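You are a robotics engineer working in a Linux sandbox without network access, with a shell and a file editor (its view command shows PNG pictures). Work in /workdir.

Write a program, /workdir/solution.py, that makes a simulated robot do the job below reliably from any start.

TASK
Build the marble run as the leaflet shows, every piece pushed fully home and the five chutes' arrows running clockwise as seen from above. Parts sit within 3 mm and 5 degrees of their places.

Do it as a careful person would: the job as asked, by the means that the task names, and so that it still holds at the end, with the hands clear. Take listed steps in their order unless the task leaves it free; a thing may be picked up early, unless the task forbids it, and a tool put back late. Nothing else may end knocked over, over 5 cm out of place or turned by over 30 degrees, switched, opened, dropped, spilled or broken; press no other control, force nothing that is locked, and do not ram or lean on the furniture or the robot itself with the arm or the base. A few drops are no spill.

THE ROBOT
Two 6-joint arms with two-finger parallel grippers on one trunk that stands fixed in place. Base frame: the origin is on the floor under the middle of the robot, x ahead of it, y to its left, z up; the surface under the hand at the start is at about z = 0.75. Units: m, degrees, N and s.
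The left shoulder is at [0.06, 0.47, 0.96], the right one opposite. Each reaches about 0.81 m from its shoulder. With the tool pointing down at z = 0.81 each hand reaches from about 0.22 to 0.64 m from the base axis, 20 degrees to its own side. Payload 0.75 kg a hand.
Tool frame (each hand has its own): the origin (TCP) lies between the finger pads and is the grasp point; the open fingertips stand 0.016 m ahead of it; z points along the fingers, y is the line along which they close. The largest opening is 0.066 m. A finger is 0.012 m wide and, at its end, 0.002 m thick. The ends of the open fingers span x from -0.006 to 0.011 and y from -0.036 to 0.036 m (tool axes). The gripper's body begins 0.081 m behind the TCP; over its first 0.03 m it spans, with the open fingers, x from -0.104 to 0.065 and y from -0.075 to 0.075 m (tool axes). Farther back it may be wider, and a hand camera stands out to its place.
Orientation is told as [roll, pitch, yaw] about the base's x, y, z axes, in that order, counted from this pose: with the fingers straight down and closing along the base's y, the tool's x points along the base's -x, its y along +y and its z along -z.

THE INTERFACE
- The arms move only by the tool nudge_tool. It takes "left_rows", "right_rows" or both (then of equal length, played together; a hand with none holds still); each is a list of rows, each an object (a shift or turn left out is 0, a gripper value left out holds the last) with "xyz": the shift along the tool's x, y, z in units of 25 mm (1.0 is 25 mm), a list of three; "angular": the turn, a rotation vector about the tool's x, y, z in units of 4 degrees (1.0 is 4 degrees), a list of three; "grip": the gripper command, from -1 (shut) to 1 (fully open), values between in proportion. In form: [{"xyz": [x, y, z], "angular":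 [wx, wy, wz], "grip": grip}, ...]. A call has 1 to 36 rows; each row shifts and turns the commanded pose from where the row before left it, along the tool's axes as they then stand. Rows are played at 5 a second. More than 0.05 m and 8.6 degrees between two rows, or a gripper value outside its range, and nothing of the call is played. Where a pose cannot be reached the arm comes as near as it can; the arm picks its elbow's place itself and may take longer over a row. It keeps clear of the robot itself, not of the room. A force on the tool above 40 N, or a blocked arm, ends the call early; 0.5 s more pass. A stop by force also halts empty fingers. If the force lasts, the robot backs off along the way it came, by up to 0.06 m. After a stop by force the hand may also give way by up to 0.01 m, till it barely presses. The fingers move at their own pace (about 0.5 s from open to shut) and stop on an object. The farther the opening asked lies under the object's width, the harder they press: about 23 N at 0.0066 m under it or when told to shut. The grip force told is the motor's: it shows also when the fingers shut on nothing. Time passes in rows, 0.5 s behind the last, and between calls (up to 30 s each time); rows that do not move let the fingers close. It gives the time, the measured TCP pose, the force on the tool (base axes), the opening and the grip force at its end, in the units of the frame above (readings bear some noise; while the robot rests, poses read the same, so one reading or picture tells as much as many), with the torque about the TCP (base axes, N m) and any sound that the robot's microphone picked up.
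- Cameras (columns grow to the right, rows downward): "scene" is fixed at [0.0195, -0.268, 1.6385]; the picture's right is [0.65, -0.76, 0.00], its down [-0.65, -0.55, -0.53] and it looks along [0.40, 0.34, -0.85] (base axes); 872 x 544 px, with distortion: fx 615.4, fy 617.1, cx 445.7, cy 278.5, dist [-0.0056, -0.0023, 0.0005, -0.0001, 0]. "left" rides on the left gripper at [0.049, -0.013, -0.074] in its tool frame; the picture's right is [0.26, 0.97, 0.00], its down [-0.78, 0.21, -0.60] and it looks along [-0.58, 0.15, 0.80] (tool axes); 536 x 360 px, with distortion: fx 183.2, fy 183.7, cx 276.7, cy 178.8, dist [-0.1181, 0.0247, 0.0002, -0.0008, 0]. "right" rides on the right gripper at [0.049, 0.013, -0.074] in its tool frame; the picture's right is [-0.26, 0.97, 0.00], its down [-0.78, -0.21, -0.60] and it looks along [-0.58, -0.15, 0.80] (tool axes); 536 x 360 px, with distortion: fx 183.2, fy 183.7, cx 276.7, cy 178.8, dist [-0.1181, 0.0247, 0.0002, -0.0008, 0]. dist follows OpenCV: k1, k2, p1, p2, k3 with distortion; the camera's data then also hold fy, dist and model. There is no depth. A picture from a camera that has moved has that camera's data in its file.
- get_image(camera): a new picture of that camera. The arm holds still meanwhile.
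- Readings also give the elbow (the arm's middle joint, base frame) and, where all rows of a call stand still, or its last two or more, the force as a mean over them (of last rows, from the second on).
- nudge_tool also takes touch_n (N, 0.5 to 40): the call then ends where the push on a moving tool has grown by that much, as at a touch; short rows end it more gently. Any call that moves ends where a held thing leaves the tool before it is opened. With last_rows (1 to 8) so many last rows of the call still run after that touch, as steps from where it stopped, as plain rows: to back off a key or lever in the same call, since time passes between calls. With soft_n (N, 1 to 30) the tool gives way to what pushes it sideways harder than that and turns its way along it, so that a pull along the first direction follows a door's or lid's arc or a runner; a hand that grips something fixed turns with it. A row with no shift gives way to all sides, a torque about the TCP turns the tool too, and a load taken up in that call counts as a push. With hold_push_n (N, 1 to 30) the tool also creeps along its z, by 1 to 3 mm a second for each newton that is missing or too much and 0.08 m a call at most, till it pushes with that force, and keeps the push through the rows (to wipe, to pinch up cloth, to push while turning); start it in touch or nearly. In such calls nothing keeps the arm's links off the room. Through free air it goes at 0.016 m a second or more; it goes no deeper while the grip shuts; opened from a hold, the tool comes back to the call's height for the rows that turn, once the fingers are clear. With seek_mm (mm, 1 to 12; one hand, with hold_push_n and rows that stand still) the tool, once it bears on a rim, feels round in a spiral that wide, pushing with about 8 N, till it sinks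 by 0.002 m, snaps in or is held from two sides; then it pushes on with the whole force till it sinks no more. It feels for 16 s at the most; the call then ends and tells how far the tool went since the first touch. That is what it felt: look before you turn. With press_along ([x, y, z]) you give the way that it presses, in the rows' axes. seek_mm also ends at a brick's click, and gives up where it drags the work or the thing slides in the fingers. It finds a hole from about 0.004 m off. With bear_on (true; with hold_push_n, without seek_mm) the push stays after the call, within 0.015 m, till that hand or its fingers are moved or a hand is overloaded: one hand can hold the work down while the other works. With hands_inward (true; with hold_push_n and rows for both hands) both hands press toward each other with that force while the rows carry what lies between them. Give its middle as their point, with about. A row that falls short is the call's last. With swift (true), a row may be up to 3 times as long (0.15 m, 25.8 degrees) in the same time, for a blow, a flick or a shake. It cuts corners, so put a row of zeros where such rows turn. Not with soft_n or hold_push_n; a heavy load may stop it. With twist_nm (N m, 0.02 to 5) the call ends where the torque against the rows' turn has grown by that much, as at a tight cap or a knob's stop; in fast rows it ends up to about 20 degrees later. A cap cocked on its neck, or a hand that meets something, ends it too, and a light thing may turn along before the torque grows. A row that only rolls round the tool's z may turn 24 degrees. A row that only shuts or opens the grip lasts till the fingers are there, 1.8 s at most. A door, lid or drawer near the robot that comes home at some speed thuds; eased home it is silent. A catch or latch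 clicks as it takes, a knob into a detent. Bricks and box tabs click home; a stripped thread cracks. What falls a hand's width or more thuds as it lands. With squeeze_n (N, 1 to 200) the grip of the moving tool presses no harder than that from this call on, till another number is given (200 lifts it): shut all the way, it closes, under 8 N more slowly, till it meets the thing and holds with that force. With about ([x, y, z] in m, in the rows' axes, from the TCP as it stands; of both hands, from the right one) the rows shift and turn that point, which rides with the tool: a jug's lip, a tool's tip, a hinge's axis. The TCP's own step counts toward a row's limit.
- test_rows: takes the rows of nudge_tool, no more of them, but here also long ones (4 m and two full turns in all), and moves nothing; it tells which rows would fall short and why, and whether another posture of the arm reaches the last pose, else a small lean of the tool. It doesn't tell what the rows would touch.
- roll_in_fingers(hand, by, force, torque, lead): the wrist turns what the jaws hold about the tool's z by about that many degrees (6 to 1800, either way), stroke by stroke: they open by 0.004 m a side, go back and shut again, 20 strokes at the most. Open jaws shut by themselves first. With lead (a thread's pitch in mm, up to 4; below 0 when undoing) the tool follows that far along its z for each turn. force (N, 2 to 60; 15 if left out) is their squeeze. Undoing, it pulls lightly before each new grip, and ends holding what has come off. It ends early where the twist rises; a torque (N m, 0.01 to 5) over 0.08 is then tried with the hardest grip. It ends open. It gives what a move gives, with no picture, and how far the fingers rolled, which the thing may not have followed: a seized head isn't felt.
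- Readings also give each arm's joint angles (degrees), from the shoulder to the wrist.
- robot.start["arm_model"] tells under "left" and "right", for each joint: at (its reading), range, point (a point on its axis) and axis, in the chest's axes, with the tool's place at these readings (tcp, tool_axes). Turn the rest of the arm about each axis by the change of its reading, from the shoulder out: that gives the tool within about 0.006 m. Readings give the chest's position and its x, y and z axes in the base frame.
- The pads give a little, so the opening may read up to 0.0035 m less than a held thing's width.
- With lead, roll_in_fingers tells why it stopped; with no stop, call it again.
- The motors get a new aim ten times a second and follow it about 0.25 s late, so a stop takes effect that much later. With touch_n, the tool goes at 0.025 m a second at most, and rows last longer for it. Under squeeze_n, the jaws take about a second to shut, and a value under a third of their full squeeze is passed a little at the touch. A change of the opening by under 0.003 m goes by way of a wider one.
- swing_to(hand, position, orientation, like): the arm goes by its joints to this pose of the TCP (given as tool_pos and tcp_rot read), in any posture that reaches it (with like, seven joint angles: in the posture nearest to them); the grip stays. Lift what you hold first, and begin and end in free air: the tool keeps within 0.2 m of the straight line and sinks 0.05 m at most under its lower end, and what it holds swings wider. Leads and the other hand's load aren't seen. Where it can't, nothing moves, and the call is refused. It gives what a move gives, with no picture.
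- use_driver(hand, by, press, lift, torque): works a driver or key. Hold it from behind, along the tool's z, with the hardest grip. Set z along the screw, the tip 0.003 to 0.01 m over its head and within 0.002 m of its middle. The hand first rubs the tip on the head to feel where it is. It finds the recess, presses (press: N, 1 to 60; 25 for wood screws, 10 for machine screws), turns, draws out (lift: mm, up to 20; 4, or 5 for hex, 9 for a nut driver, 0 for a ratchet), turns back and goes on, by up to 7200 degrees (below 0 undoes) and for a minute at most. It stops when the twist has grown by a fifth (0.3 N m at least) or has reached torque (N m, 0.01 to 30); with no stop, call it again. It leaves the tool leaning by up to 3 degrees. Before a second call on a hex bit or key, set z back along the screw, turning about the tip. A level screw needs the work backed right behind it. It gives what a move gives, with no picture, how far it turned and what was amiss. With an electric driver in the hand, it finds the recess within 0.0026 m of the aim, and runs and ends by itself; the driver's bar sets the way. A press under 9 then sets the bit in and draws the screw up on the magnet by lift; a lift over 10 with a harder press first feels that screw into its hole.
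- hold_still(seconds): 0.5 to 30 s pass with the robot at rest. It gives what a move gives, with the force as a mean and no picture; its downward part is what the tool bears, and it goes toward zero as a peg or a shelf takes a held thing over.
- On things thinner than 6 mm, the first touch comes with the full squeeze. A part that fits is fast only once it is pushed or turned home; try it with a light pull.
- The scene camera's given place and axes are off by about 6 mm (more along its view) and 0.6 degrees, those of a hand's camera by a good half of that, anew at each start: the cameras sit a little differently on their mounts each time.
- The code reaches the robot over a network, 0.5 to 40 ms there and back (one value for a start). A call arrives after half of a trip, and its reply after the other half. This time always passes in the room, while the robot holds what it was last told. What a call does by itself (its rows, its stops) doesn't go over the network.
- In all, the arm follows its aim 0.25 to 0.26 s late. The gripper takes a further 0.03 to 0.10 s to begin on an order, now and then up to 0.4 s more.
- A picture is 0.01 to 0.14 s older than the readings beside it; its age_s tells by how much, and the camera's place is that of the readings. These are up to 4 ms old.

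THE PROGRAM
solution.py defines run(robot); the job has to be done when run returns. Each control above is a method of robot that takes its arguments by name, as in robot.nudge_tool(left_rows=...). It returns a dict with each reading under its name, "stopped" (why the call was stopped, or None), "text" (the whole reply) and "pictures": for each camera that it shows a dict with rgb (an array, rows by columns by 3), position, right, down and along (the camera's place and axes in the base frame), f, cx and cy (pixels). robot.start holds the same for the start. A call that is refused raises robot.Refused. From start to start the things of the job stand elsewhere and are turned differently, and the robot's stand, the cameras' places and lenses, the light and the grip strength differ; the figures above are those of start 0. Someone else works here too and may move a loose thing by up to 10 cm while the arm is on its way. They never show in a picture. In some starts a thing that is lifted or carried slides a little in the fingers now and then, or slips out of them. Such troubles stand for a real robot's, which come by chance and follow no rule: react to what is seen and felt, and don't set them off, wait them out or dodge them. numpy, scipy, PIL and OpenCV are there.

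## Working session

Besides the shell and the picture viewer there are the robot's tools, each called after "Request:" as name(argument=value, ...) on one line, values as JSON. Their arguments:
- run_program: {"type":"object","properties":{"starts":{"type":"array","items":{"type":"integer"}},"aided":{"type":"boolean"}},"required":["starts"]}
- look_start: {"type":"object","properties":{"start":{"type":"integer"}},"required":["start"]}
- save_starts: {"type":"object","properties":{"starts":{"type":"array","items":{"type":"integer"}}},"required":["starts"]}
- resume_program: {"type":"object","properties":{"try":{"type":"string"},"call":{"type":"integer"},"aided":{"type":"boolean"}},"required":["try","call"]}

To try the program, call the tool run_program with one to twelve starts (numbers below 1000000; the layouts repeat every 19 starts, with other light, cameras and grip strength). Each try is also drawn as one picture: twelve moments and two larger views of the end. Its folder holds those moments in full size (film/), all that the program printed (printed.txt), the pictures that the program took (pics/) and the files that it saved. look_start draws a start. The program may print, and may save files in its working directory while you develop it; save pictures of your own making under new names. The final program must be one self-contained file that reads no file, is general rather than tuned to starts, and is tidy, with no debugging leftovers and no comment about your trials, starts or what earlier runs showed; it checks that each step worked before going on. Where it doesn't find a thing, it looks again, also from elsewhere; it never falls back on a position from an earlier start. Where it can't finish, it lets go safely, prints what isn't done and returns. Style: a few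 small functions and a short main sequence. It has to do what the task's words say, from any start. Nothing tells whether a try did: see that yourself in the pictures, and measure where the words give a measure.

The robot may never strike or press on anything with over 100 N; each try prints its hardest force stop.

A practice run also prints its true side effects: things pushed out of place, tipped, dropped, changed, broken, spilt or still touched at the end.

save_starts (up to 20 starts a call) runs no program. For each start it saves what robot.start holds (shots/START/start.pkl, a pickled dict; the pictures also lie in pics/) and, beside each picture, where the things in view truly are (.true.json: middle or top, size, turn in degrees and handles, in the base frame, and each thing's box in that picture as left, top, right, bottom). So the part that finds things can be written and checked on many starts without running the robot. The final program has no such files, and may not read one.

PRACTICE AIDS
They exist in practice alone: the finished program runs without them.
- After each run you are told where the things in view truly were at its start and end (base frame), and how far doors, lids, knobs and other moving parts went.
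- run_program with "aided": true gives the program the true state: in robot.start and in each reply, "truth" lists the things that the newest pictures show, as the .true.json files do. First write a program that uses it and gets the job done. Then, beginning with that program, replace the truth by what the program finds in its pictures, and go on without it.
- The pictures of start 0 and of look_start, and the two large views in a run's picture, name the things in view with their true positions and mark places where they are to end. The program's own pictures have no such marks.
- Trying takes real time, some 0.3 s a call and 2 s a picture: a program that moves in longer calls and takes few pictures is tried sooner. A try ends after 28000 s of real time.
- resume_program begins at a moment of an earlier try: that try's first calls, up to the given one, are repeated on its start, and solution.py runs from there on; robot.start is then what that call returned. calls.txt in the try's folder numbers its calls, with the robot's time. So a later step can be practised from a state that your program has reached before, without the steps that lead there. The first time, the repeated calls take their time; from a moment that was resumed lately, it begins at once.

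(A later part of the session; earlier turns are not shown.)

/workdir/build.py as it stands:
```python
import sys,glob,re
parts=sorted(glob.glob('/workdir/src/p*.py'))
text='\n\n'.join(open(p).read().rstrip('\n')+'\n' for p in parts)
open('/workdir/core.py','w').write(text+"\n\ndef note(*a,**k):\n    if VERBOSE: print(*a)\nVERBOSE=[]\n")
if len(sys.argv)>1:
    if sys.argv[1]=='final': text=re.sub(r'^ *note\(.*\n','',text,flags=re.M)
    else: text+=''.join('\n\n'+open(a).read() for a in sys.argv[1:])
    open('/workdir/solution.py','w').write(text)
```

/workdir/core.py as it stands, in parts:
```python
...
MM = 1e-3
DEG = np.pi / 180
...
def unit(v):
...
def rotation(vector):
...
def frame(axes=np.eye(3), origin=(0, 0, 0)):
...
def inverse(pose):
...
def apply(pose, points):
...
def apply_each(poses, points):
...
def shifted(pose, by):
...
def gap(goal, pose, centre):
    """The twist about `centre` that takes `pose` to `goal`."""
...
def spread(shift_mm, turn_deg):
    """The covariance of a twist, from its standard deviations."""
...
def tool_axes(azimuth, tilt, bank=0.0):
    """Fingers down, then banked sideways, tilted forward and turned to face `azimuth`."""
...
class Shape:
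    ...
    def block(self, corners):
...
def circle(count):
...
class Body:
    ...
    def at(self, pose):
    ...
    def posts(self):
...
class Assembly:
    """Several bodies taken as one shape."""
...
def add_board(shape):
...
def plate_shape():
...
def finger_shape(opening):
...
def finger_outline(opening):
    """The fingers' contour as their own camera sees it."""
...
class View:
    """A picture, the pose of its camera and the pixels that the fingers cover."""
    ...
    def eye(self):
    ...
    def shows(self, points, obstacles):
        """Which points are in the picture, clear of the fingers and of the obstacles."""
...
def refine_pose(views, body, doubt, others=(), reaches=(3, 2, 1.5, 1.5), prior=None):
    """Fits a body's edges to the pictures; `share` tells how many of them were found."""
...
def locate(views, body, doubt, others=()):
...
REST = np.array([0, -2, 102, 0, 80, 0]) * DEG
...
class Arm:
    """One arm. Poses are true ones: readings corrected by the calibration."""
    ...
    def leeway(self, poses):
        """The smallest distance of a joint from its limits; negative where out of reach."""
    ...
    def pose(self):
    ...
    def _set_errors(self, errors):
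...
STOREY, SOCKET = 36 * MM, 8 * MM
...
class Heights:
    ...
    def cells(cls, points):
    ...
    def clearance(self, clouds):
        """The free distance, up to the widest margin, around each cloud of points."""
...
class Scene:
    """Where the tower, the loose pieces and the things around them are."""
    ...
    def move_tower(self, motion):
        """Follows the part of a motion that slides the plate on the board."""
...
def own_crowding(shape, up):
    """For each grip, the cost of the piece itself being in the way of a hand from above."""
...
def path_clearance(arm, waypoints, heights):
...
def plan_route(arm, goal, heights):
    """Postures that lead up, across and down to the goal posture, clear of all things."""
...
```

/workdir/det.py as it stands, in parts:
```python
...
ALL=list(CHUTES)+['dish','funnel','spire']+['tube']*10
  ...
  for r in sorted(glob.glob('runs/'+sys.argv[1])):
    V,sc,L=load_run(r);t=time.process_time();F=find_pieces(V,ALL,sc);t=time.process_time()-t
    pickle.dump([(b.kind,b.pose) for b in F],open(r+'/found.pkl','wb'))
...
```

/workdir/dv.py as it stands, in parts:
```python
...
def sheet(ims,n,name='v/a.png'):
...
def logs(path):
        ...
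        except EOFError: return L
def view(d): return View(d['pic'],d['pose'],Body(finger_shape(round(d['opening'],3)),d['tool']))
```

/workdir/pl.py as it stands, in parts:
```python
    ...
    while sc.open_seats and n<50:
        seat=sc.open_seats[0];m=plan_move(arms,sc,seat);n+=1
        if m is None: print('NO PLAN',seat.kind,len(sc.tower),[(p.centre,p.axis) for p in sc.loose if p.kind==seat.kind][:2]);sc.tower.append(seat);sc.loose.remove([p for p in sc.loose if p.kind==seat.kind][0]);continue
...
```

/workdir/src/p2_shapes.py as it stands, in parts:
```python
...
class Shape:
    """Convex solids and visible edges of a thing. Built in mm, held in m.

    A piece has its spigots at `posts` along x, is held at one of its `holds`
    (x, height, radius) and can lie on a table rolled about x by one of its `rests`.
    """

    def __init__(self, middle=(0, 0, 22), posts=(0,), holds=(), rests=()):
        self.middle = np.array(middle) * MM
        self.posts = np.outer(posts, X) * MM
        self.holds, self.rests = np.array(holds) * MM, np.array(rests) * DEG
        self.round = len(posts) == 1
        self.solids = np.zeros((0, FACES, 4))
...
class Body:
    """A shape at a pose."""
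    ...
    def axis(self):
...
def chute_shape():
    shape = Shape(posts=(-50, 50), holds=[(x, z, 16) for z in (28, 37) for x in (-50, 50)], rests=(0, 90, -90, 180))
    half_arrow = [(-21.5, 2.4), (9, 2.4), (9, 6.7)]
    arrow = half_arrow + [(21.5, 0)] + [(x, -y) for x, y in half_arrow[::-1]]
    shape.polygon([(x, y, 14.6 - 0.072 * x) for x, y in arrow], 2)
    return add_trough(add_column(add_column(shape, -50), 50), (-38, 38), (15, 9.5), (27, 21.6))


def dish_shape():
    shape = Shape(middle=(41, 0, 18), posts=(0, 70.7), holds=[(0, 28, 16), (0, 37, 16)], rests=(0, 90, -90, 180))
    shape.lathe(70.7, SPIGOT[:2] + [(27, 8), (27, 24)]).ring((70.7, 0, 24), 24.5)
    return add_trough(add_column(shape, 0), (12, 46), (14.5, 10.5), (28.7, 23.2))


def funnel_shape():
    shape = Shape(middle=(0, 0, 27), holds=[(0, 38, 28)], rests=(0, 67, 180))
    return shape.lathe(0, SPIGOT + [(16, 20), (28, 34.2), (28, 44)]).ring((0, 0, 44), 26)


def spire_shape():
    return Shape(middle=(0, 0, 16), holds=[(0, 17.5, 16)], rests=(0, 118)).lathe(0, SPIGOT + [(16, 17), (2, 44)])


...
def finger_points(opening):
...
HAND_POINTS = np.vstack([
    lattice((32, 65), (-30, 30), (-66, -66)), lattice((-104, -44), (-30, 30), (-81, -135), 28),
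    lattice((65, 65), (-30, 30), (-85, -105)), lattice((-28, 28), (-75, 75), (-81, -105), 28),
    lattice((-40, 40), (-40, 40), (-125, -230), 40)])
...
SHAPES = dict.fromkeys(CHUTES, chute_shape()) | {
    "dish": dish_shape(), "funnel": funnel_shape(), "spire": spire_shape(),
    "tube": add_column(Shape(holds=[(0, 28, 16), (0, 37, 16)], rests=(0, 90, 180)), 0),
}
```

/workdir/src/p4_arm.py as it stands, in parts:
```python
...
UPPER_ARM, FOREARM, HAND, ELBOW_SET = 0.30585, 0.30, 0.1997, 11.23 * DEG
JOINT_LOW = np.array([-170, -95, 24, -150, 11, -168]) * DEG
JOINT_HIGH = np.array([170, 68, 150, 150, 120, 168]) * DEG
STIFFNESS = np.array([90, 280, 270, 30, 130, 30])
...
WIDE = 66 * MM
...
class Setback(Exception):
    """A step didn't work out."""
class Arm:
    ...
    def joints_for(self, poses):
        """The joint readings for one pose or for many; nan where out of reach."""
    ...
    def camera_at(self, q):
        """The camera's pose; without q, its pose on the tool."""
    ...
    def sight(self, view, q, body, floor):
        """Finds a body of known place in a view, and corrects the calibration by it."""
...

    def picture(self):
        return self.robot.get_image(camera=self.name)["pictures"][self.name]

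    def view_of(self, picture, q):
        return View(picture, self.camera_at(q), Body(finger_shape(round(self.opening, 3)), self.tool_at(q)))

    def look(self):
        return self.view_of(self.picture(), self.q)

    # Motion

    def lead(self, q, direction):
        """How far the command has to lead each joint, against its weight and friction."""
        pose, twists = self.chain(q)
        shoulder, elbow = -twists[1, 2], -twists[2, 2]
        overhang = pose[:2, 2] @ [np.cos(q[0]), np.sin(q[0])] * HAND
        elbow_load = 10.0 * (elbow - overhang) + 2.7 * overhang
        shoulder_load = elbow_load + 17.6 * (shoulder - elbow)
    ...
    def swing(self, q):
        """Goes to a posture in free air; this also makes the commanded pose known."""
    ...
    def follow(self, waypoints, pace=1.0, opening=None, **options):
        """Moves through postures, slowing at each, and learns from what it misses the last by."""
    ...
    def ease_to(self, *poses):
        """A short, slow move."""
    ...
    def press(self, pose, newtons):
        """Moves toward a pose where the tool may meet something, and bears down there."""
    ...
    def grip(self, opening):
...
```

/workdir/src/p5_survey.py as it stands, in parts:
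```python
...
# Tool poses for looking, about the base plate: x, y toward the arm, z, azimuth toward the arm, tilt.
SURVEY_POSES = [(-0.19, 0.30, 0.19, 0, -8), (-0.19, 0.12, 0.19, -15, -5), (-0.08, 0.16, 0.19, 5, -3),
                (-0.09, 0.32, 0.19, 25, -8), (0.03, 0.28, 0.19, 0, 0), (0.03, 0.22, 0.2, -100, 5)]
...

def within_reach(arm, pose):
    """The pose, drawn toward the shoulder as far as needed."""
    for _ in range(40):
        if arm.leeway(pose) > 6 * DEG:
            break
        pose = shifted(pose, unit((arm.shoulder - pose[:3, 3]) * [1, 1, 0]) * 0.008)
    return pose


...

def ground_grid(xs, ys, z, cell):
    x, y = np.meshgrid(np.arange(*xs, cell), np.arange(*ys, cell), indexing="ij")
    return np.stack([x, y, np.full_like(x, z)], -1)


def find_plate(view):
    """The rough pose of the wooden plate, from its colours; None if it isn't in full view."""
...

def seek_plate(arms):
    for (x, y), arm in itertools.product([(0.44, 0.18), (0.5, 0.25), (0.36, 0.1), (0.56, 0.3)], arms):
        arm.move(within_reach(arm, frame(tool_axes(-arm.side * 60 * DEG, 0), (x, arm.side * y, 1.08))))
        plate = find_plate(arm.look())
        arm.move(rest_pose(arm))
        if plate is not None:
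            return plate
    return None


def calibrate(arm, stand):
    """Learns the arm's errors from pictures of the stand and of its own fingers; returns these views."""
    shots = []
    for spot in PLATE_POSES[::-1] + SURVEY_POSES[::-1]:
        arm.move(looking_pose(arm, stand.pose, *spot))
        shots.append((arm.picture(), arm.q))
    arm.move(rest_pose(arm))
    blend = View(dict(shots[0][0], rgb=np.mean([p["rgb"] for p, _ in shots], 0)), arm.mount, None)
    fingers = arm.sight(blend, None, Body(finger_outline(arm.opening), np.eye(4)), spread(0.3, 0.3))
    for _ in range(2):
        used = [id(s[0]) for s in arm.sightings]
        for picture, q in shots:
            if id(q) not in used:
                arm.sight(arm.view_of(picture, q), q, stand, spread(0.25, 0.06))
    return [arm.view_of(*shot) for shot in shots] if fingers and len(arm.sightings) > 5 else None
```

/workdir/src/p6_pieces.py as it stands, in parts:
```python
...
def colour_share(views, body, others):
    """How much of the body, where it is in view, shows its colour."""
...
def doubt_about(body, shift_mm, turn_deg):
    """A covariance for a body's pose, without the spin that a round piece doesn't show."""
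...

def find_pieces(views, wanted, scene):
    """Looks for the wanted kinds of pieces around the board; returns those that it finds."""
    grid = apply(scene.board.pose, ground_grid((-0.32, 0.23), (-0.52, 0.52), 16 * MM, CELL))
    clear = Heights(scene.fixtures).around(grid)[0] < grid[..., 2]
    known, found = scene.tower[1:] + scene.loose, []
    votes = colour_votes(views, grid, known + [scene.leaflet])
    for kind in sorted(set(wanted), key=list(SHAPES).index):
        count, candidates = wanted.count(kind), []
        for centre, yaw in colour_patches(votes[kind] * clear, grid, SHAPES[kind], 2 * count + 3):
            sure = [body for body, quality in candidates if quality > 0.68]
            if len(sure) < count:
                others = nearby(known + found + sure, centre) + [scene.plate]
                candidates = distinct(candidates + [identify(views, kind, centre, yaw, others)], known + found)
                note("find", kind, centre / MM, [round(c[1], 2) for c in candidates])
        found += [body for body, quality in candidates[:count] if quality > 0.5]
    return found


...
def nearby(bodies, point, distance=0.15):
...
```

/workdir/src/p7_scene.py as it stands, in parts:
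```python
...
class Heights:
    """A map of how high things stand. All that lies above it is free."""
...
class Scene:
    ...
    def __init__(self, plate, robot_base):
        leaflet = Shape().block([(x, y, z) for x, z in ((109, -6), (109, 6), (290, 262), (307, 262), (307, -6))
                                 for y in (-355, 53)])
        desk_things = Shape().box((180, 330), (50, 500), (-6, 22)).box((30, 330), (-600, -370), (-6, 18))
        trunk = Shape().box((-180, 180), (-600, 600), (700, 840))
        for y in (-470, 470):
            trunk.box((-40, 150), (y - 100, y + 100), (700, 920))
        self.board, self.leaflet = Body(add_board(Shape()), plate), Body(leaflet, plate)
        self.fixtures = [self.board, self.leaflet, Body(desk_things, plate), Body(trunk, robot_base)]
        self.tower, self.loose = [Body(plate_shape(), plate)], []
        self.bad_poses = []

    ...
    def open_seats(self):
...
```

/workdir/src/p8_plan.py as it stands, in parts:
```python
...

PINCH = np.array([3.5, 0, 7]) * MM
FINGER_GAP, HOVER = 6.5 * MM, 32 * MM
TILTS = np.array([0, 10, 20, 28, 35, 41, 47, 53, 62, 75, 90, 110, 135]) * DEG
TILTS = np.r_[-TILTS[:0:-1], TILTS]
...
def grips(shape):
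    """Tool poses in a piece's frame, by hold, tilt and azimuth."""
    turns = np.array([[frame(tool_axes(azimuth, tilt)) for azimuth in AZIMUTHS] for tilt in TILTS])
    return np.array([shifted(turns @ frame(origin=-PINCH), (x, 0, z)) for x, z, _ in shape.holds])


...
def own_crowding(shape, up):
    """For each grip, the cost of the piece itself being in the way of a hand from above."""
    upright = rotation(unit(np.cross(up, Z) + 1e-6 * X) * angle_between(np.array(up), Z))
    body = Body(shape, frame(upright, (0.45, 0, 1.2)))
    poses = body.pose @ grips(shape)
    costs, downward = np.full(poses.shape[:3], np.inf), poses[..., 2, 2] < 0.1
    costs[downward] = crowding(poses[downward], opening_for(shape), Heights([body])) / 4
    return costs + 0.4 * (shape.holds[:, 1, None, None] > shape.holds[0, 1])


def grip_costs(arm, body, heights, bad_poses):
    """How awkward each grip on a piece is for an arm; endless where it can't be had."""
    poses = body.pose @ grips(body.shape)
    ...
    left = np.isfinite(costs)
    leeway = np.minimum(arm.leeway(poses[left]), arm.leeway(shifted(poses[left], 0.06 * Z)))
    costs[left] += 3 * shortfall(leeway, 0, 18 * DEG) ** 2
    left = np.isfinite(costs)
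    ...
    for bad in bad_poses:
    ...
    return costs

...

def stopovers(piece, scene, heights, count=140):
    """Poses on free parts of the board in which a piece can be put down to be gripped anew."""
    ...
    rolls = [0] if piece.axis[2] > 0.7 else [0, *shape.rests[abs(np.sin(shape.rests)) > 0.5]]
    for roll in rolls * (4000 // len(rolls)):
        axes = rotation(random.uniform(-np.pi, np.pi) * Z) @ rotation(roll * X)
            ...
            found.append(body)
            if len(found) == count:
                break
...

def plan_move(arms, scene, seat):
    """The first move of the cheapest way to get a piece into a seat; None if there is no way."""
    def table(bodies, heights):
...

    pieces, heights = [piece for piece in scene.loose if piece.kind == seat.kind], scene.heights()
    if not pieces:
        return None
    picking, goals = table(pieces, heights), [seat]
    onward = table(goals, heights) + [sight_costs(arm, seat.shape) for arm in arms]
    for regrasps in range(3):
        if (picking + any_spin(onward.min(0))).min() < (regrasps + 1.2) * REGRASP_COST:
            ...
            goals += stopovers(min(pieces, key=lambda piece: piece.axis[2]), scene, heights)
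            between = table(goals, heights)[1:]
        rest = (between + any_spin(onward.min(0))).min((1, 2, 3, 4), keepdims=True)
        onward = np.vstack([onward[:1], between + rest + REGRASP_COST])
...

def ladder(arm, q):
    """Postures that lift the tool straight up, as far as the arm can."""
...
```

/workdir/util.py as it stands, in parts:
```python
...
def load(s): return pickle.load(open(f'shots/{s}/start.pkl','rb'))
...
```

View /workdir/v/a.png

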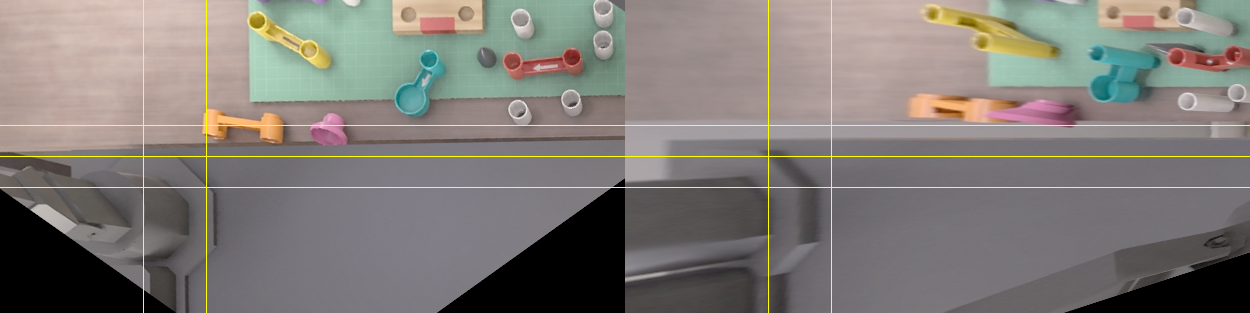

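```bash
cd /workdir; export OMP_NUM_THREADS=1; ls runs/013_start14/pics | head -8; df -h . | tail -1; python - <<'E'
p='src/p2_shapes.py';s=open(p).read()
s=s.replace("for z in (28, 37) for x","for z in (28, 36, 42) for x").replace("holds=[(0, 28, 16), (0, 37, 16)], rests=(0, 90, -90, 180)","holds=[(0, z, 16) for z in (28, 36, 42)], rests=(0, 90, -90, 180)").replace("(0, 37, 16)","(0, 36, 16)")
open(p,'w').write(s)
p='src/p4_arm.py';s=open(p).read()
s=s.replace("[170, 68, 150, 150, 120, 168]","[170, 68, 158, 150, 120, 168]")
open(p,'w').write(s)
p='src/p7_scene.py';s=open(p).read()
s=s.replace("(-180, 180), (-600, 600), (700, 840)","(-180, 178), (-600, 600), (700, 835)")
open(p,'w').write(s)
p='src/p8_plan.py';s=open(p).read()
s=s.replace("0.4 * (shape.holds[:, 1, None, None] > shape.holds[0, 1])","((shape.holds[:, 1, None, None] - shape.holds[0, 1]) / (12 * MM)) ** 2")
s=s.replace("def stopovers(piece, scene, heights, count=140):","def stopovers(piece, scene, heights):").replace("if len(found) == count:","if len(found) == 120 * len(rolls):").replace("rolls * (4000 // len(rolls))","rolls * 3000")
s=s.replace('''def plan_move(arms, scene, seat):
    """The first move of the cheapest way to get a piece into a seat; None if there is no way."""''','''def plan_move(arms, scene, pieces, seat):
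    """The first move of the cheapest way to get one of the pieces into a seat; None if there is no way."""''')
s=s.replace('''    pieces, heights = [piece for piece in scene.loose if piece.kind == seat.kind], scene.heights()
    if not pieces:
        return None
    picking, goals = table(pieces, heights), [seat]
''','''    if not pieces:
        return None
    heights = scene.heights()
    picking, goals = table(pieces, heights), [seat]
''')
s=s.replace("            between = table(goals, heights)[1:]\n","""            may_roll = np.reshape([2 * (1 - goal.axis[2]) for goal in goals], (-1, 1, 1, 1, 1))
            between = (table(goals, heights) + may_roll / 2)[1:]
""")
s=s.replace('''def ladder(arm, q):''','''def next_move(arms, scene):
    """The move toward the next seat. Pieces that the growing tower would hem in are used first."""
    seat, finished = scene.open_seats[0], Heights(scene.fixtures + scene.tower + scene.open_seats)
    pieces = [piece for piece in scene.loose if piece.kind == seat.kind]
    urgent = [piece for piece in pieces if min(grip_costs(arm, piece, finished, []).min() for arm in arms) > 4]
    return (urgent != pieces and plan_move(arms, scene, urgent, seat)) or plan_move(arms, scene, pieces, seat)


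def ladder(arm, q):''')
open(p,'w').write(s)
s=open('pl.py').read().replace("plan_move(arms,sc,seat)","next_move(arms,sc)");open('pl.py','w').write(s)
E
python build.py; (python pl.py '012_start[1249]' > d1.txt &  python pl.py '012_start1[14]' > d2.txt; wait); cat d1.txt d2.txt
```

```text
000_left.json
000_left.png
000_right.json
000_right.png
000_scene.json
000_scene.png
005_left.json
005_left.png
/dev/vda        252G  2.4G   79G   3% /
===== runs/012_start1 [ 0.57 -0.01  0.76]
tubL2.4/41 tubR1.6/35 disL1.4/28 tubR0.3/20 tubL1.8/41 tubR1.1/35 bluL5.1/28> bluR0.8/20 tubL1.5/41 redR0.3/20 tubR0.8/35 yelL5.5/47 tubR1.4/41 tubR5.9/-41> tubR0.3/20 purL5.1/0> purL1.1/35 tubL6.3/-47> tubR0.4/20 oraL2.3/47 spiR1.7/47 funL3.6/53
moves 22 cpu 17 routes 3
===== runs/012_start2 [ 0.53 -0.01  0.75]
NO PLAN tube 15 [(array([0.64, 0.11, 0.77]), array([ 0.97,  0.26, -0.02]))]
tubL1.2/35 tubR0.5/28 disR2.3/35 tubR0.5/20 tubL0.9/35 tubR0.5/28 bluL4.6/0> bluL0.5/20 tubR1.4/41 redR0.5/20 tubL0.5/20 yelL3.7/35 tubR0.5/28 tubR0.8/35 purL4.6/0> purL0.6/28 oraL2.0/47 spiR1.0/35 funR0.7/28
moves 20 cpu 28 routes 2
===== runs/012_start4 [ 0.47 -0.06  0.75]
NO PLAN tube 15 [(array([0.61, 0.04, 0.77]), array([ 1.  , -0.01, -0.02]))]
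tubR0.6/28 tubR0.3/20 disR1.3/20 tubR0.3/20 tubR0.5/28 tubR0.3/20 bluL4.3/0> bluR0.3/20 tubR0.5/28 redR1.4/20 tubR0.3/20 yelL4.5/0> yelR0.5/28 tubR0.3/20 tubR0.6/20 purL0.7/28 oraL1.2/35 spiR0.5/28 funR3.3/35
moves 20 cpu 30 routes 3
===== runs/012_start9 [ 0.52 -0.03  0.75]
tubL1.2/35 tubR0.6/28 disL0.4/20 tubR0.3/20 tubL1.8/35 tubR0.5/28 bluL1.3/28 tubR1.6/41 redR0.3/20 tubR0.5/28 yelL4.7/47 tubR0.5/28 tubL4.2/47 purL0.8/28 tubR8.3/-90 oraL0.8/35 spiR1.2/41 funR0.2/28
moves 18 cpu 7 routes 2
===== runs/012_start11 [0.48 0.04 0.75]
tubL0.3/20 tubR0.5/28 disL1.2/10 tubL0.3/20 tubL0.9/35 tubR0.5/28 bluL0.4/20 tubR2.0/47 redR0.5/20 tubR0.6/28 yelL0.5/28 tubR0.8/35 tubR0.5/20 purL0.9/10 tubR0.8/35 oraL0.3/20 spiL14.8/135> spiL7.1/75 funL0.5/35
moves 19 cpu 10 routes 4
===== runs/012_start14 [0.48 0.04 0.76]
tubL0.3/20 tubR0.6/28 disL1.5/20 tubL0.3/20 tubL0.4/20 tubR0.5/28 bluL17.6/90> bluL7.7/53> bluL0.3/20 tubR2.0/47 redR0.5/20 tubR0.5/28 yelL0.5/28 tubR0.8/35 tubR0.5/20 purL0.3/20 tubR0.8/35 oraL22.2/-90> oraL6.6/62> oraL0.3/20 spiL0.5/28 funL7.5/75
moves 22 cpu 25 routes 3
```

```bash
cd /workdir; export OMP_NUM_THREADS=1; python - <<'E'
p='src/p2_shapes.py';s=open(p).read()
s=s.replace("(x, z, 16) for z in (28, 36, 42)","(x, z, 16, 7) for z in (28, 36, 42)").replace("(0, z, 16) for z in","(0, z, 16, 7) for z in").replace("[(0, 28, 16), (0, 36, 16)]","[(0, 28, 16, 7), (0, 36, 16, 7), (0, 17, 16, 13)]").replace("(0, 38, 28)]","(0, 38, 28, 7)]").replace("(0, 17.5, 16)]","(0, 16, 16, 9)]")
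s=s.replace("""(x, height, radius) and can lie on a table rolled about x by one of its `rests`.""","""(x, height, radius, distance ahead of the TCP) and can lie on a table rolled
    about x by one of its `rests`.""")
open(p,'w').write(s)
p='src/p8_plan.py';s=open(p).read()
s=s.replace("PINCH = np.array([3.5, 0, 7]) * MM\nFINGER_GAP, HOVER = 6.5 * MM","PAD_MIDDLE, FINGER_GAP, HOVER = 3.5 * MM, 6.5 * MM")
s=s.replace("frame(origin=-PINCH), (x, 0, z)) for x, z, _ in","frame(origin=(-PAD_MIDDLE, 0, -ahead)), (x, 0, z))\n                     for x, z, _, ahead in")
s=s.replace("90, 110, 135]","90, 105, 120, 130, 137]")
open(p,'w').write(s)
E
python build.py; cat > pl2.py <<'E'
from dv import *
import glob,sys,time,core
from util import load
class R: start=load(0)
ims=[]
for r in ['runs/012_start2','runs/012_start4']:
    L=[d for d in logs(r+'/log.pkl') if d['tag']=='cal']
    arms=[Arm(R,h) for h in ('left','right')]
    for a in arms: a._set_errors([d for d in L if d['arm']==a.name][0]['errors']);a.q=REST
    sc=Scene(L[0]['plate'],arms[0].foot);sc.loose=[Body(SHAPES[k],p,k) for k,p in pickle.load(open(r+'/found.pkl','rb'))]
    p=[b for b in sc.loose if b.axis[2]<.5][0];a=arms[0]
    for name,H in (('fix',Heights(sc.fixtures)),('plate',Heights(sc.fixtures+sc.tower)),('L1',Heights(sc.fixtures+sc.tower+sc.open_seats[:4])),('all',sc.heights())):
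        c=grip_costs(a,p,H,[]);i=np.unravel_index(c.argmin(),c.shape);print(name,np.isfinite(c).sum(),c.min(),i[0],TILTS[i[1]]/DEG,i[2]*15)
        if name=='fix': g=p.pose@grips(p.shape)[i]
    im=((H.maps[0].reshape(H.SIZE)-.745)*4000).clip(0,255).astype(np.uint8);im=np.dstack([im]*3)
    for q in apply(g,np.vstack([HAND_POINTS,finger_points(.045)])): im[tuple(H.cells(q))]=(0,0,255) if q[2]<.805 else (0,200,0)
    ims.append(cv2.resize(im[400:100:-1,620:150:-1],None,fx=1.6,fy=1.6))
sheet(ims,2)
E
python pl2.py
```

```text
fix 0 inf 0 -137.0 0
plate 0 inf 0 -137.0 0
L1 0 inf 0 -137.0 0
all 0 inf 0 -137.0 0
fix 6 2.654868361709595 2 130.0 255
plate 6 2.654868361709595 2 130.0 255
L1 6 2.654868361709595 2 130.0 255
all 3 3.459460543459186 2 119.99999999999999 255
```

```bash
cd /workdir; export OMP_NUM_THREADS=1; cat >> pl2.py <<'E'
L=[d for d in logs('runs/012_start2/log.pkl') if d['tag']=='cal']
a._set_errors(L[0]['errors']);sc=Scene(L[0]['plate'],a.foot);sc.loose=[Body(SHAPES[k],p,k) for k,p in pickle.load(open('runs/012_start2/found.pkl','rb'))]
p=[b for b in sc.loose if b.axis[2]<.5][0];print(p.pose,p.centre/MM,apply(inverse(a.foot),p.centre)/MM)
P=p.pose@grips(p.shape);H=Heights(sc.fixtures)
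for t in (-4,-3,-2,-1):
  for az in (16,17,18,19,20):
    g=P[2,t,az];print(round(TILTS[t]/DEG),az*15,'lee',round(a.leeway(g)/DEG),round(a.leeway(shifted(g,.06*Z))/DEG),'own',own_crowding(p.shape,tuple(p.pose[2,:3].round(1)))[2,t,az].round(1),'f',H.clearance(apply_each(g[None],finger_points(.045)))/MM,(apply(g,finger_points(.045))[:,2].min()/MM-750).round(1),'h',H.clearance(apply_each(g[None],HAND_POINTS))/MM)
E
python pl2.py | tail -25
```

```text
all 3 3.459460543459186 2 119.99999999999999 255
[[-0.26  0.02  0.97  0.62]
 [ 0.97  0.01  0.26  0.1 ]
 [-0.    1.   -0.02  0.77]
 [ 0.    0.    0.    1.  ]] [642.92 106.19 765.33] [673.3  100.55 763.37]
105 240 lee -57 -57 own inf f [0.] -0.8 h [20.]
105 255 lee -57 -57 own 1.3 f [4.8] 4.8 h [20.]
105 270 lee -57 -57 own 0.8 f [8.] 11.1 h [11.04]
105 285 lee -57 -57 own 1.3 f [0.] 4.9 h [0.]
105 300 lee -57 -57 own inf f [0.] -0.7 h [0.]
120 240 lee 4 10 own inf f [0.] -1.7 h [20.]
120 255 lee -57 -57 own 1.3 f [3.78] 3.8 h [20.]
120 270 lee -57 -57 own 0.8 f [8.] 10.1 h [20.]
120 285 lee -57 -57 own 1.3 f [0.] 3.9 h [2.]
120 300 lee -57 -57 own inf f [0.] -1.6 h [0.]
130 240 lee 6 12 own inf f [0.] -2.1 h [14.53]
130 255 lee -2 4 own 1.3 f [3.3] 3.3 h [20.]
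130 270 lee -57 -57 own 0.8 f [8.] 9.6 h [20.]
130 285 lee -57 -57 own 1.3 f [0.] 3.4 h [12.]
130 300 lee -57 -57 own inf f [0.] -2.0 h [3.73]
137 240 lee 5 12 own inf f [0.] -2.4 h [4.12]
137 255 lee 0 6 own 1.3 f [3.06] 3.1 h [12.24]
137 270 lee -57 -57 own 0.8 f [8.] 9.3 h [20.]
137 285 lee -57 -57 own 1.3 f [2.] 3.2 h [12.44]
137 300 lee -57 -57 own inf f [0.] -2.2 h [4.31]
```

```bash
cd /workdir; export OMP_NUM_THREADS=1; sed -i 's/\[-170, -95, 24,/[-170, -95, 20,/' src/p4_arm.py; sed -i 's/shortfall(leeway, 0, 18 \* DEG)/shortfall(leeway, 0, 20 * DEG)/; s/costs\[left\] += 3 \* shortfall(leeway/costs[left] += 4 * shortfall(leeway/; s/120, 130, 137\]/120, 130, 136, 141]/' src/p8_plan.py; sed -i 's/(0, 17, 16, 13)/(0, 16, 16, 13)/' src/p2_shapes.py; python build.py; python pl2.py | head -8;  python pl.py '012_start[24]'
```

```text
fix 1 9.504654054274805 2 141.0 255
plate 0 inf 0 -141.0 0
L1 0 inf 0 -141.0 0
all 0 inf 0 -141.0 0
fix 9 3.322394906441777 2 130.0 255
plate 9 3.322394906441777 2 130.0 255
L1 8 3.322394906441777 2 130.0 255
all 5 4.311559326055512 2 119.99999999999999 255
===== runs/012_start2 [ 0.53 -0.01  0.75]
NO PLAN tube 15 [(array([0.64, 0.11, 0.77]), array([ 0.97,  0.26, -0.02]))]
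tubL1.5/35 tubR0.6/28 disR2.5/35 tubR0.5/20 tubL1.1/35 tubR0.5/28 bluL4.7/20> bluR0.5/20 tubL1.6/35 redR0.5/20 tubR0.5/28 yelL3.6/35 tubR0.5/28 tubR0.9/35 purL4.5/0> purL0.5/28 oraL1.7/28 spiR0.8/35 funR0.7/28
moves 20 cpu 38 routes 2
===== runs/012_start4 [ 0.47 -0.06  0.75]
tubL17.9/120> tubR0.8/28 tubR0.3/20 disR1.4/20 tubR0.3/20 tubR0.6/28 tubR0.3/20 bluL4.6/10> bluL0.5/20 tubR0.5/28 redR1.5/35 tubR0.3/20 yelL4.6/28> yelR0.3/20 tubR0.3/20 tubR0.6/20 purL0.7/28 tubL7.4/-90 oraL1.3/35 spiR0.5/28 funR3.9/35
moves 21 cpu 21 routes 4
```

```bash
cd /workdir; export OMP_NUM_THREADS=1; python - <<'E'
p='src/p5_survey.py';s=open(p).read()
a=s.index("def within_reach");b=s.index("def ground_grid")
s=s[:a]+'''def posture_near(arm, pose):
    """The posture for a pose, drawn toward the shoulder if need be; None if that doesn't help."""
    for pull in np.arange(0, 0.17, 0.008):
        nearer = shifted(pose, unit((arm.shoulder - pose[:3, 3]) * [1, 1, 0]) * pull)
        if arm.leeway(nearer) > 10 * DEG:
            return arm.joints_for(nearer)
    return None


'''+s[b:]
a=s.index("def seek_plate")
s=s[:a]+'''def seek_plate(arms):
    for (x, y), arm in itertools.product([(0.44, 0.18), (0.5, 0.25), (0.36, 0.1), (0.56, 0.3)], arms):
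        arm.follow([posture_near(arm, frame(tool_axes(-arm.side * 60 * DEG, 0), (x, arm.side * y, 1.08)))])
        plate = find_plate(arm.look())
        arm.follow([REST])
        if plate is not None:
            return plate
    raise Setback("the base plate isn't in sight")


def tour(arm, scene):
    """Takes pictures from the looking poses that are free; returns the views with their postures."""
    shots, heights = {}, scene.heights()
    for x, y, z, azimuth, tilt in LOOKING_POSES:
        spot = frame(tool_axes(arm.side * azimuth * DEG, tilt * DEG), (x, arm.side * y, z))
        posture = posture_near(arm, scene.board.pose @ spot)
        for q in [] if posture is None else ladder(arm, posture):
            if path_clearance(arm, [q, q], heights) > 15 * MM:
                arm.follow(plan_route(arm, q, heights), opening=WIDE)
                shots[arm.look()] = arm.q
                break
    arm.follow(plan_route(arm, REST, heights))
    return shots


def calibrate(arm, scene):
    """Learns an arm's errors from pictures of the plate and of its own fingers; returns the views."""
    shots, stand = tour(arm, scene), Body(add_board(plate_shape()), scene.plate.pose)
    pictures = [view.picture for view in shots]
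    blend = View(dict(pictures[0], rgb=np.mean([picture["rgb"] for picture in pictures], 0)), arm.mount, None)
    arm.sight(blend, None, Body(finger_outline(arm.opening), np.eye(4)), spread(0.3, 0.3))
    for view, q in 2 * list(shots.items()):
        arm.sight(view, q, stand, spread(0.25, 0.06))
    note("calibrated", arm.name, len(shots), len(arm.sightings), blend in arm.sightings, (arm.errors[:6] / DEG).round(1), (arm.errors[6:9] / MM).round())
    if blend not in arm.sightings or len(arm.sightings) < 6:
        raise Setback(f"the {arm.name} arm doesn't recognise the base plate")
    for view, q in shots.items():
        view.pose = arm.camera_at(q)
    return list(shots)


def survey(arms):
    plate = seek_plate(arms)
    views = [view for arm in arms for view in calibrate(arm, Scene(plate, np.eye(4)))]
    scene = Scene(plate, arms[0].foot)
    scene.loose += find_pieces(views, scene)
    return scene
'''
a=s.index("SURVEY_POSES =");b=s.index("def posture_near")
s=s[:a]+'''LOOKING_POSES = [
    (-0.05, 0.06, 0.27, -50, 10), (-0.12, 0.03, 0.15, -5, 25), (-0.08, 0.08, 0.12, -45, 25), (-0.01, 0.12, 0.13, -85, 20),
    (0.03, 0.22, 0.2, -100, 5), (0.03, 0.28, 0.19, 0, 0), (-0.09, 0.32, 0.19, 25, -8), (-0.08, 0.16, 0.19, 5, -3),
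    (-0.19, 0.12, 0.19, -15, -5), (-0.19, 0.30, 0.19, 0, -8)]


'''+s[b:]
open(p,'w').write(s)
p='src/p6_pieces.py';s=open(p).read()
s=s.replace('''def find_pieces(views, wanted, scene):
    """Looks for the wanted kinds of pieces around the board; returns those that it finds."""''','''def find_pieces(views, scene):
    """Looks for the missing pieces around the board; returns those that it finds."""''').replace("known, found = scene.tower[1:] + scene.loose, []","wanted, known, found = scene.missing, scene.tower[1:] + scene.loose, []")
open(p,'w').write(s)
s=open('det.py').read().replace("find_pieces(V,ALL,sc)","find_pieces(V,sc)");open('det.py','w').write(s)
p='src/p4_arm.py';s=open(p).read()
a=s.index("    def picture(self)");b=s.index("    # Motion")
s=s[:a]+'''    def look(self):
        picture = self.robot.get_image(camera=self.name)["pictures"][self.name]
        return View(picture, self.camera_at(self.q), Body(finger_shape(round(self.opening, 3)), self.pose))

'''+s[b:]
open(p,'w').write(s)
E
cat > src/p9_work.py <<'E'
# ------------------------------------------------------------- keeping track

def forget_moved(view, scene):
    """Forgets the loose pieces that a view should show but doesn't."""
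    for piece in nearby(scene.loose, view.eye, 0.26):
        others = scene.others(piece)
        if (view.shows(apply(piece.pose, piece.shape.core), others).mean() > 0.6
                and colour_share([view], piece, others) < 0.6
                and locate([view], piece, doubt_about(piece, 2, 1.5), others).share < 0.5):
            note("  forget", piece.kind, (piece.centre / MM).round(), colour_share([view], piece, others))
            scene.loose.remove(piece)


def search(arms, scene):
    """Looks around for the pieces whose places aren't known."""
    views = []
    for arm in sorted(arms, key=is_parked):
        if scene.missing:
            for view in tour(arm, scene):
                forget_moved(view, scene)
                views.append(view)
            scene.loose += find_pieces(views, scene)
            note("  searched", arm.name, "missing", scene.missing)


def sight_load(arm, view, scene):
    """Measures how the held piece sits in the fingers; tells whether it was recognised."""
    held, axes = arm.held, arm.pose[:3, :3].T
    turns = np.array([4 * axes[1], 1.5 * np.cross(axes[1], held.axis), 2 * held.axis * (not held.shape.round)]) * DEG
    slips = np.block([[axes * [[2], [0.7], [2]] * MM, np.zeros((3, 3))],
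                      [np.cross(turns, held.centre - arm.pose[:3, 3]), turns]])
    fits = [locate([view], held, width * slips.T @ slips, scene.others(held)) for width in (0.3, 4)]
    fit = fits[fits[1].share > fits[0].share + 0.03]
    note("    load", [(round(f.share, 2), round(f.count)) for f in fits], G(inverse(arm.pose) @ fit.body.pose, arm.load.pose, np.array([.0035, 0, .007])))
    if fit.share > 0.45:
        arm.load = fit.body.at(inverse(arm.pose) @ fit.body.pose)
    return fit.share > 0.45


def sight_seat(view, scene, piece):
    """Measures the sockets of the next seat; returns the piece as it would sit in them."""
    seat = scene.open_seats[0]
    around = [piece, *nearby(scene.loose, seat.centre)]
    fit = locate([view], Body(Assembly(scene.tower[-9:], seat.centre), np.eye(4)), spread(2, [0.3, 0.3, 0.8]), around)
    if fit.share < 0.45:
        raise Setback("the tower isn't as expected")
    motion, sockets = fit.body.pose, []
    tower = [body.at(motion @ body.pose) for body in scene.tower]
    for post in apply(motion, seat.posts):
        below = [body for body in tower if np.linalg.norm(body.posts + STOREY * Z - post, axis=1).min() < 5 * MM]
        for body in below:
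            others = around + [other for other in tower[-5:] if other is not body]
            post = apply(refine_pose([view], body, doubt_about(body, [0.6, 0.6, 0.2], 0.3), others).body.pose @ inverse(body.pose), post)
        sockets.append(post)
    note("    seat", round(fit.share, 2), round(fit.count), G(motion, np.eye(4), seat.centre), ((sockets - apply(motion, seat.posts)) / MM).ravel())
    scene.move_tower(motion)
    axes = rotation(np.cross(piece.axis, motion[:3, 2])) @ piece.pose[:3, :3]
    if len(sockets) == 2:
        axes = rotation(np.cross(axes[:, 0], unit(sockets[1] - sockets[0]))) @ axes
    return piece.at(frame(axes, np.mean(sockets, 0) - axes @ piece.shape.posts.mean(0)))


# ------------------------------------------------------------------- working

def is_parked(arm):
    return abs(arm.q - REST).max() < 3 * DEG


def park(arm, scene):
    if not is_parked(arm):
        arm.follow(plan_route(arm, REST, scene.heights()))


def hover(arm, scene, pose, opening=None):
    arm.follow(plan_route(arm, arm.posture(shifted(pose, HOVER * Z)), scene.heights()), opening=opening)
    return arm.look()


def release(arm, opening):
    arm.grip(opening)
    arm.load = None
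    arm.ease_to(*[shifted(arm.pose, share * HOVER * Z) for share in (0.5, 1)])


def pick_up(move, scene):
    arm, piece = move.arm, move.piece
    view = hover(arm, scene, piece.pose @ move.grip, move.opening)
    fit = locate([view], piece, doubt_about(piece, [2.5, 2.5, 1], 1.5), scene.others(piece))
    note("    pick", round(fit.share, 2), round(fit.count), G(fit.body.pose, piece.pose, piece.centre))
    scene.loose.remove(piece)
    if fit.share < 0.5:
        forget_moved(view, scene)
        raise Setback(f"the {piece.kind} piece isn't where it was")
    pose = fit.body.pose @ move.grip
    arm.ease_to(shifted(pose, 0.85 * HOVER * Z))
    arm.ease_to(pose)
    note("    at", G(arm.pose, pose))
    arm.grip(0)
    if arm.opening < 2 * piece.shape.holds[0, 2] - 5 * MM:
        release(arm, move.opening)
        raise Setback(f"the fingers missed the {piece.kind} piece")
    held = inverse(arm.pose) @ fit.body.pose
    off_centre = apply(held @ move.grip, [0, 0, 0])[1]
    arm.load = piece.at(shifted(held, -off_centre * Y))
    note("    closed", arm.opening, G(arm.pose, pose))


def put_down(arm, scene, goal, opening):
    """Sets the held piece on the board or the desk."""
    view = hover(arm, scene, goal @ inverse(arm.load.pose))
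    sight_load(arm, view, scene)
    pose = goal @ inverse(arm.load.pose)
    arm.ease_to(shifted(pose, 20 * MM * Z), shifted(pose, 4 * MM * Z))
    arm.press(pose, 0.7)
    note("    down", G(arm.pose, pose))
    scene.loose.append(arm.held)
    release(arm, opening)


def line_up(arm, seated):
    """Brings the held piece's spigots just over their sockets, and as exactly as the arm can."""
    home = seated.pose @ inverse(arm.load.pose)
    for height in np.linspace(3.5, 1.5, 7) * MM:
        arm.ease_to(shifted(home, (SOCKET + height) * Z))
        misses = arm.held.posts - seated.posts
        note("      line", (misses / MM).ravel())
        if np.linalg.norm(misses[:, :2], axis=1).max() < 0.35 * MM * len(misses):
            break


def push_home(arm, seated):
    """Lowers the held piece, and presses it only once it has entered; tells whether it is home."""
    home = seated.pose @ inverse(arm.load.pose)
    for height, newtons, highest in ((5, 0, 9.9), (2, 0, 6.5), (0, 3, 6.5), (0, 8, 1.5)):
        arm.press(shifted(home, height * MM * Z), newtons)
        note("      push", height, newtons, ((arm.held.posts - seated.posts) / MM).ravel())
        if arm.pose[2, 3] - home[2, 3] > highest * MM:
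            return False
    arm.press(home, 0)
    return True


def insert(arm, scene, goal):
    """Fits the held piece into the next seat; tells whether it went home."""
    view = hover(arm, scene, goal @ inverse(arm.load.pose))
    for attempt, offset in enumerate([0 * X, 0 * X, 0 * X, *circle(5)]):
        if not sight_load(arm, view, scene):
            return False
        seated = sight_seat(view, scene, arm.held)
        if attempt:
            seated = seated.at(shifted(seated.pose, offset * MM))
            line_up(arm, seated)
            if push_home(arm, seated):
                return True
            arm.ease_to(shifted(arm.pose, SOCKET * Z))
        arm.ease_to(shifted(seated.pose @ inverse(arm.load.pose), 2 * SOCKET * Z))
        view = arm.look()
    return False


def check_seated(arm, scene, piece):
    """Looks at a piece that was let go in its seat, and counts it as built if it is home."""
    view = arm.look()
    fit = locate([view], piece, doubt_about(piece, 1.5, 1), scene.others(piece))
    misses = fit.body.posts - sight_seat(view, scene, fit.body).posts
    note("    check", round(fit.share, 2), round(fit.count), (misses / MM).ravel())
    if fit.share > 0.5 and abs(misses).max() < 2.5 * MM:
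        scene.tower.append(scene.open_seats[0])
    elif fit.share > 0.5:
        scene.loose.append(fit.body)


def carry_out(move, scene):
    arm = move.arm
    pick_up(move, scene)
    if not move.final:
        put_down(arm, scene, move.goal, move.opening)
    elif insert(arm, scene, move.goal):
        piece = arm.held
        release(arm, move.opening)
        check_seated(arm, scene, piece)
    else:
        raise Setback(f"the {move.piece.kind} piece doesn't go in")


def recover(move, scene):
    """After a setback: frees the hand, and keeps later plans away from the pose where it happened."""
    arm = move.arm
    scene.bad_poses.append(shifted(arm.pose, -HOVER / 2 * Z))
    if arm.load and arm.opening > 20 * MM:
        put_down(arm, scene, move.piece.pose, move.opening)
    elif arm.load:
        release(arm, move.opening)


def build(arms, scene):
    for _ in range(70):
        if not scene.open_seats:
            return
        search(arms, scene)
        move = next_move(arms, scene)
        if move is None:
            raise Setback(f"no {scene.open_seats[0].kind} piece within reach")
        try:
            for arm in arms:
                if arm is not move.arm:
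                    park(arm, scene)
            carry_out(move, scene)
        except Setback as setback:
            print(f"Trying again: {setback}")
            recover(move, scene)


def run(robot):
    arms, scene = [Arm(robot, "left"), Arm(robot, "right")], None
    try:
        for arm in arms:
            arm.swing(REST)
        scene = survey(arms)
        build(arms, scene)
        for arm in arms:
            park(arm, scene)
        print("The marble run is built.")
    except Setback as setback:
        print(f"Not finished: {setback}")
E
cat > xdev.py <<'E'
import pickle,time,sys,traceback
np.set_printoptions(suppress=True,precision=1,linewidth=220,legacy="1.25")
NOTES=open('notes.txt','w');SPY=[]
def note(*a):
    if str(a[0]).strip() not in ('identify','find'): print(SPY[0].n if SPY else '',*a,file=NOTES,flush=True)
def G(a,b,c=None): return gap(a,b,b[:3,3] if c is None else c)/np.repeat([MM,DEG],3)
class Spy:
    def __init__(s,robot): s.r=robot;s.start=robot.start;s.Refused=robot.Refused;s.truth=robot.start.get('truth');s.n=0;s.f=open('log.pkl','wb');s.scene=None;SPY.append(s)
    def __getattr__(s,k):
        def f(**kw):
            o=getattr(s.r,k)(**kw);s.n+=1
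            if k=='get_image': s.truth=o.get('truth')
            extra=[l for l in o['text'].split('\n') if l and not l.startswith(('left_','right_','time_s','chest','left joints','right joints','taken'))]
            if extra: note('   #',extra)
            return o
        return f
_look,_run,_init,_sb=Arm.look,run,Scene.__init__,Setback.__init__
def look(a):
    v=_look(a);r=a.robot;s=r.scene;B=lambda L:[(b.kind,b.pose) for b in L]
    pic=dict(v.picture,rgb=cv2.imencode('.png',v.picture['rgb'],[cv2.IMWRITE_PNG_COMPRESSION,1])[1])
    pickle.dump(dict(tag='look',n=r.n,arm=a.name,q=a.q,errors=a.errors,pic=pic,pose=v.pose,tool=a.pose,opening=a.opening,truth=r.truth,held=B([a.held] if a.load else []),tower=s and B(s.tower),loose=s and B(s.loose),board=s and s.board.pose),r.f);r.f.flush()
    return v
def init(s,*a): _init(s,*a);SPY[0].scene=s
def sb(s,*a): _sb(s,*a);note('SETBACK',*a)
Arm.look,Scene.__init__,Setback.__init__=look,init,sb
def run(robot):
    try: _run(Spy(robot))
    except Exception: print(traceback.format_exc()[-700:])
    print('calls',SPY[0].n,'cpu',round(time.process_time()))
E
python - <<'E'
s=open('/workdir/dv.py').read()
s=s.replace("def view(d): return View(d['pic'],","def view(d): return View(d['pic'] if d['pic']['rgb'].ndim==3 else dict(d['pic'],rgb=cv2.imdecode(d['pic']['rgb'],1)),")
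s+='''def bodies(L): return [Body(SHAPES[k] if k else plate_shape(),p,k) for k,p in L or ()]
'''
open('/workdir/dv.py','w').write(s)
s=open('/workdir/build.py').read().replace('VERBOSE=[]\\n"','VERBOSE=[]\\ndef G(a,b,c=None): return gap(a,b,b[:3,3] if c is None else c)/np.repeat([MM,DEG],3)\\n"');open('/workdir/build.py','w').write(s)
E
sed -i 's/fit = fits\[fits\[1\].share > fits\[0\].share + 0.03\]/fit = fits[1] if fits[1].share > fits[0].share + 0.03 else fits[0]/' src/p9_work.py; python build.py xdev.py; python -c "import core"
```

```text
(no output)
```

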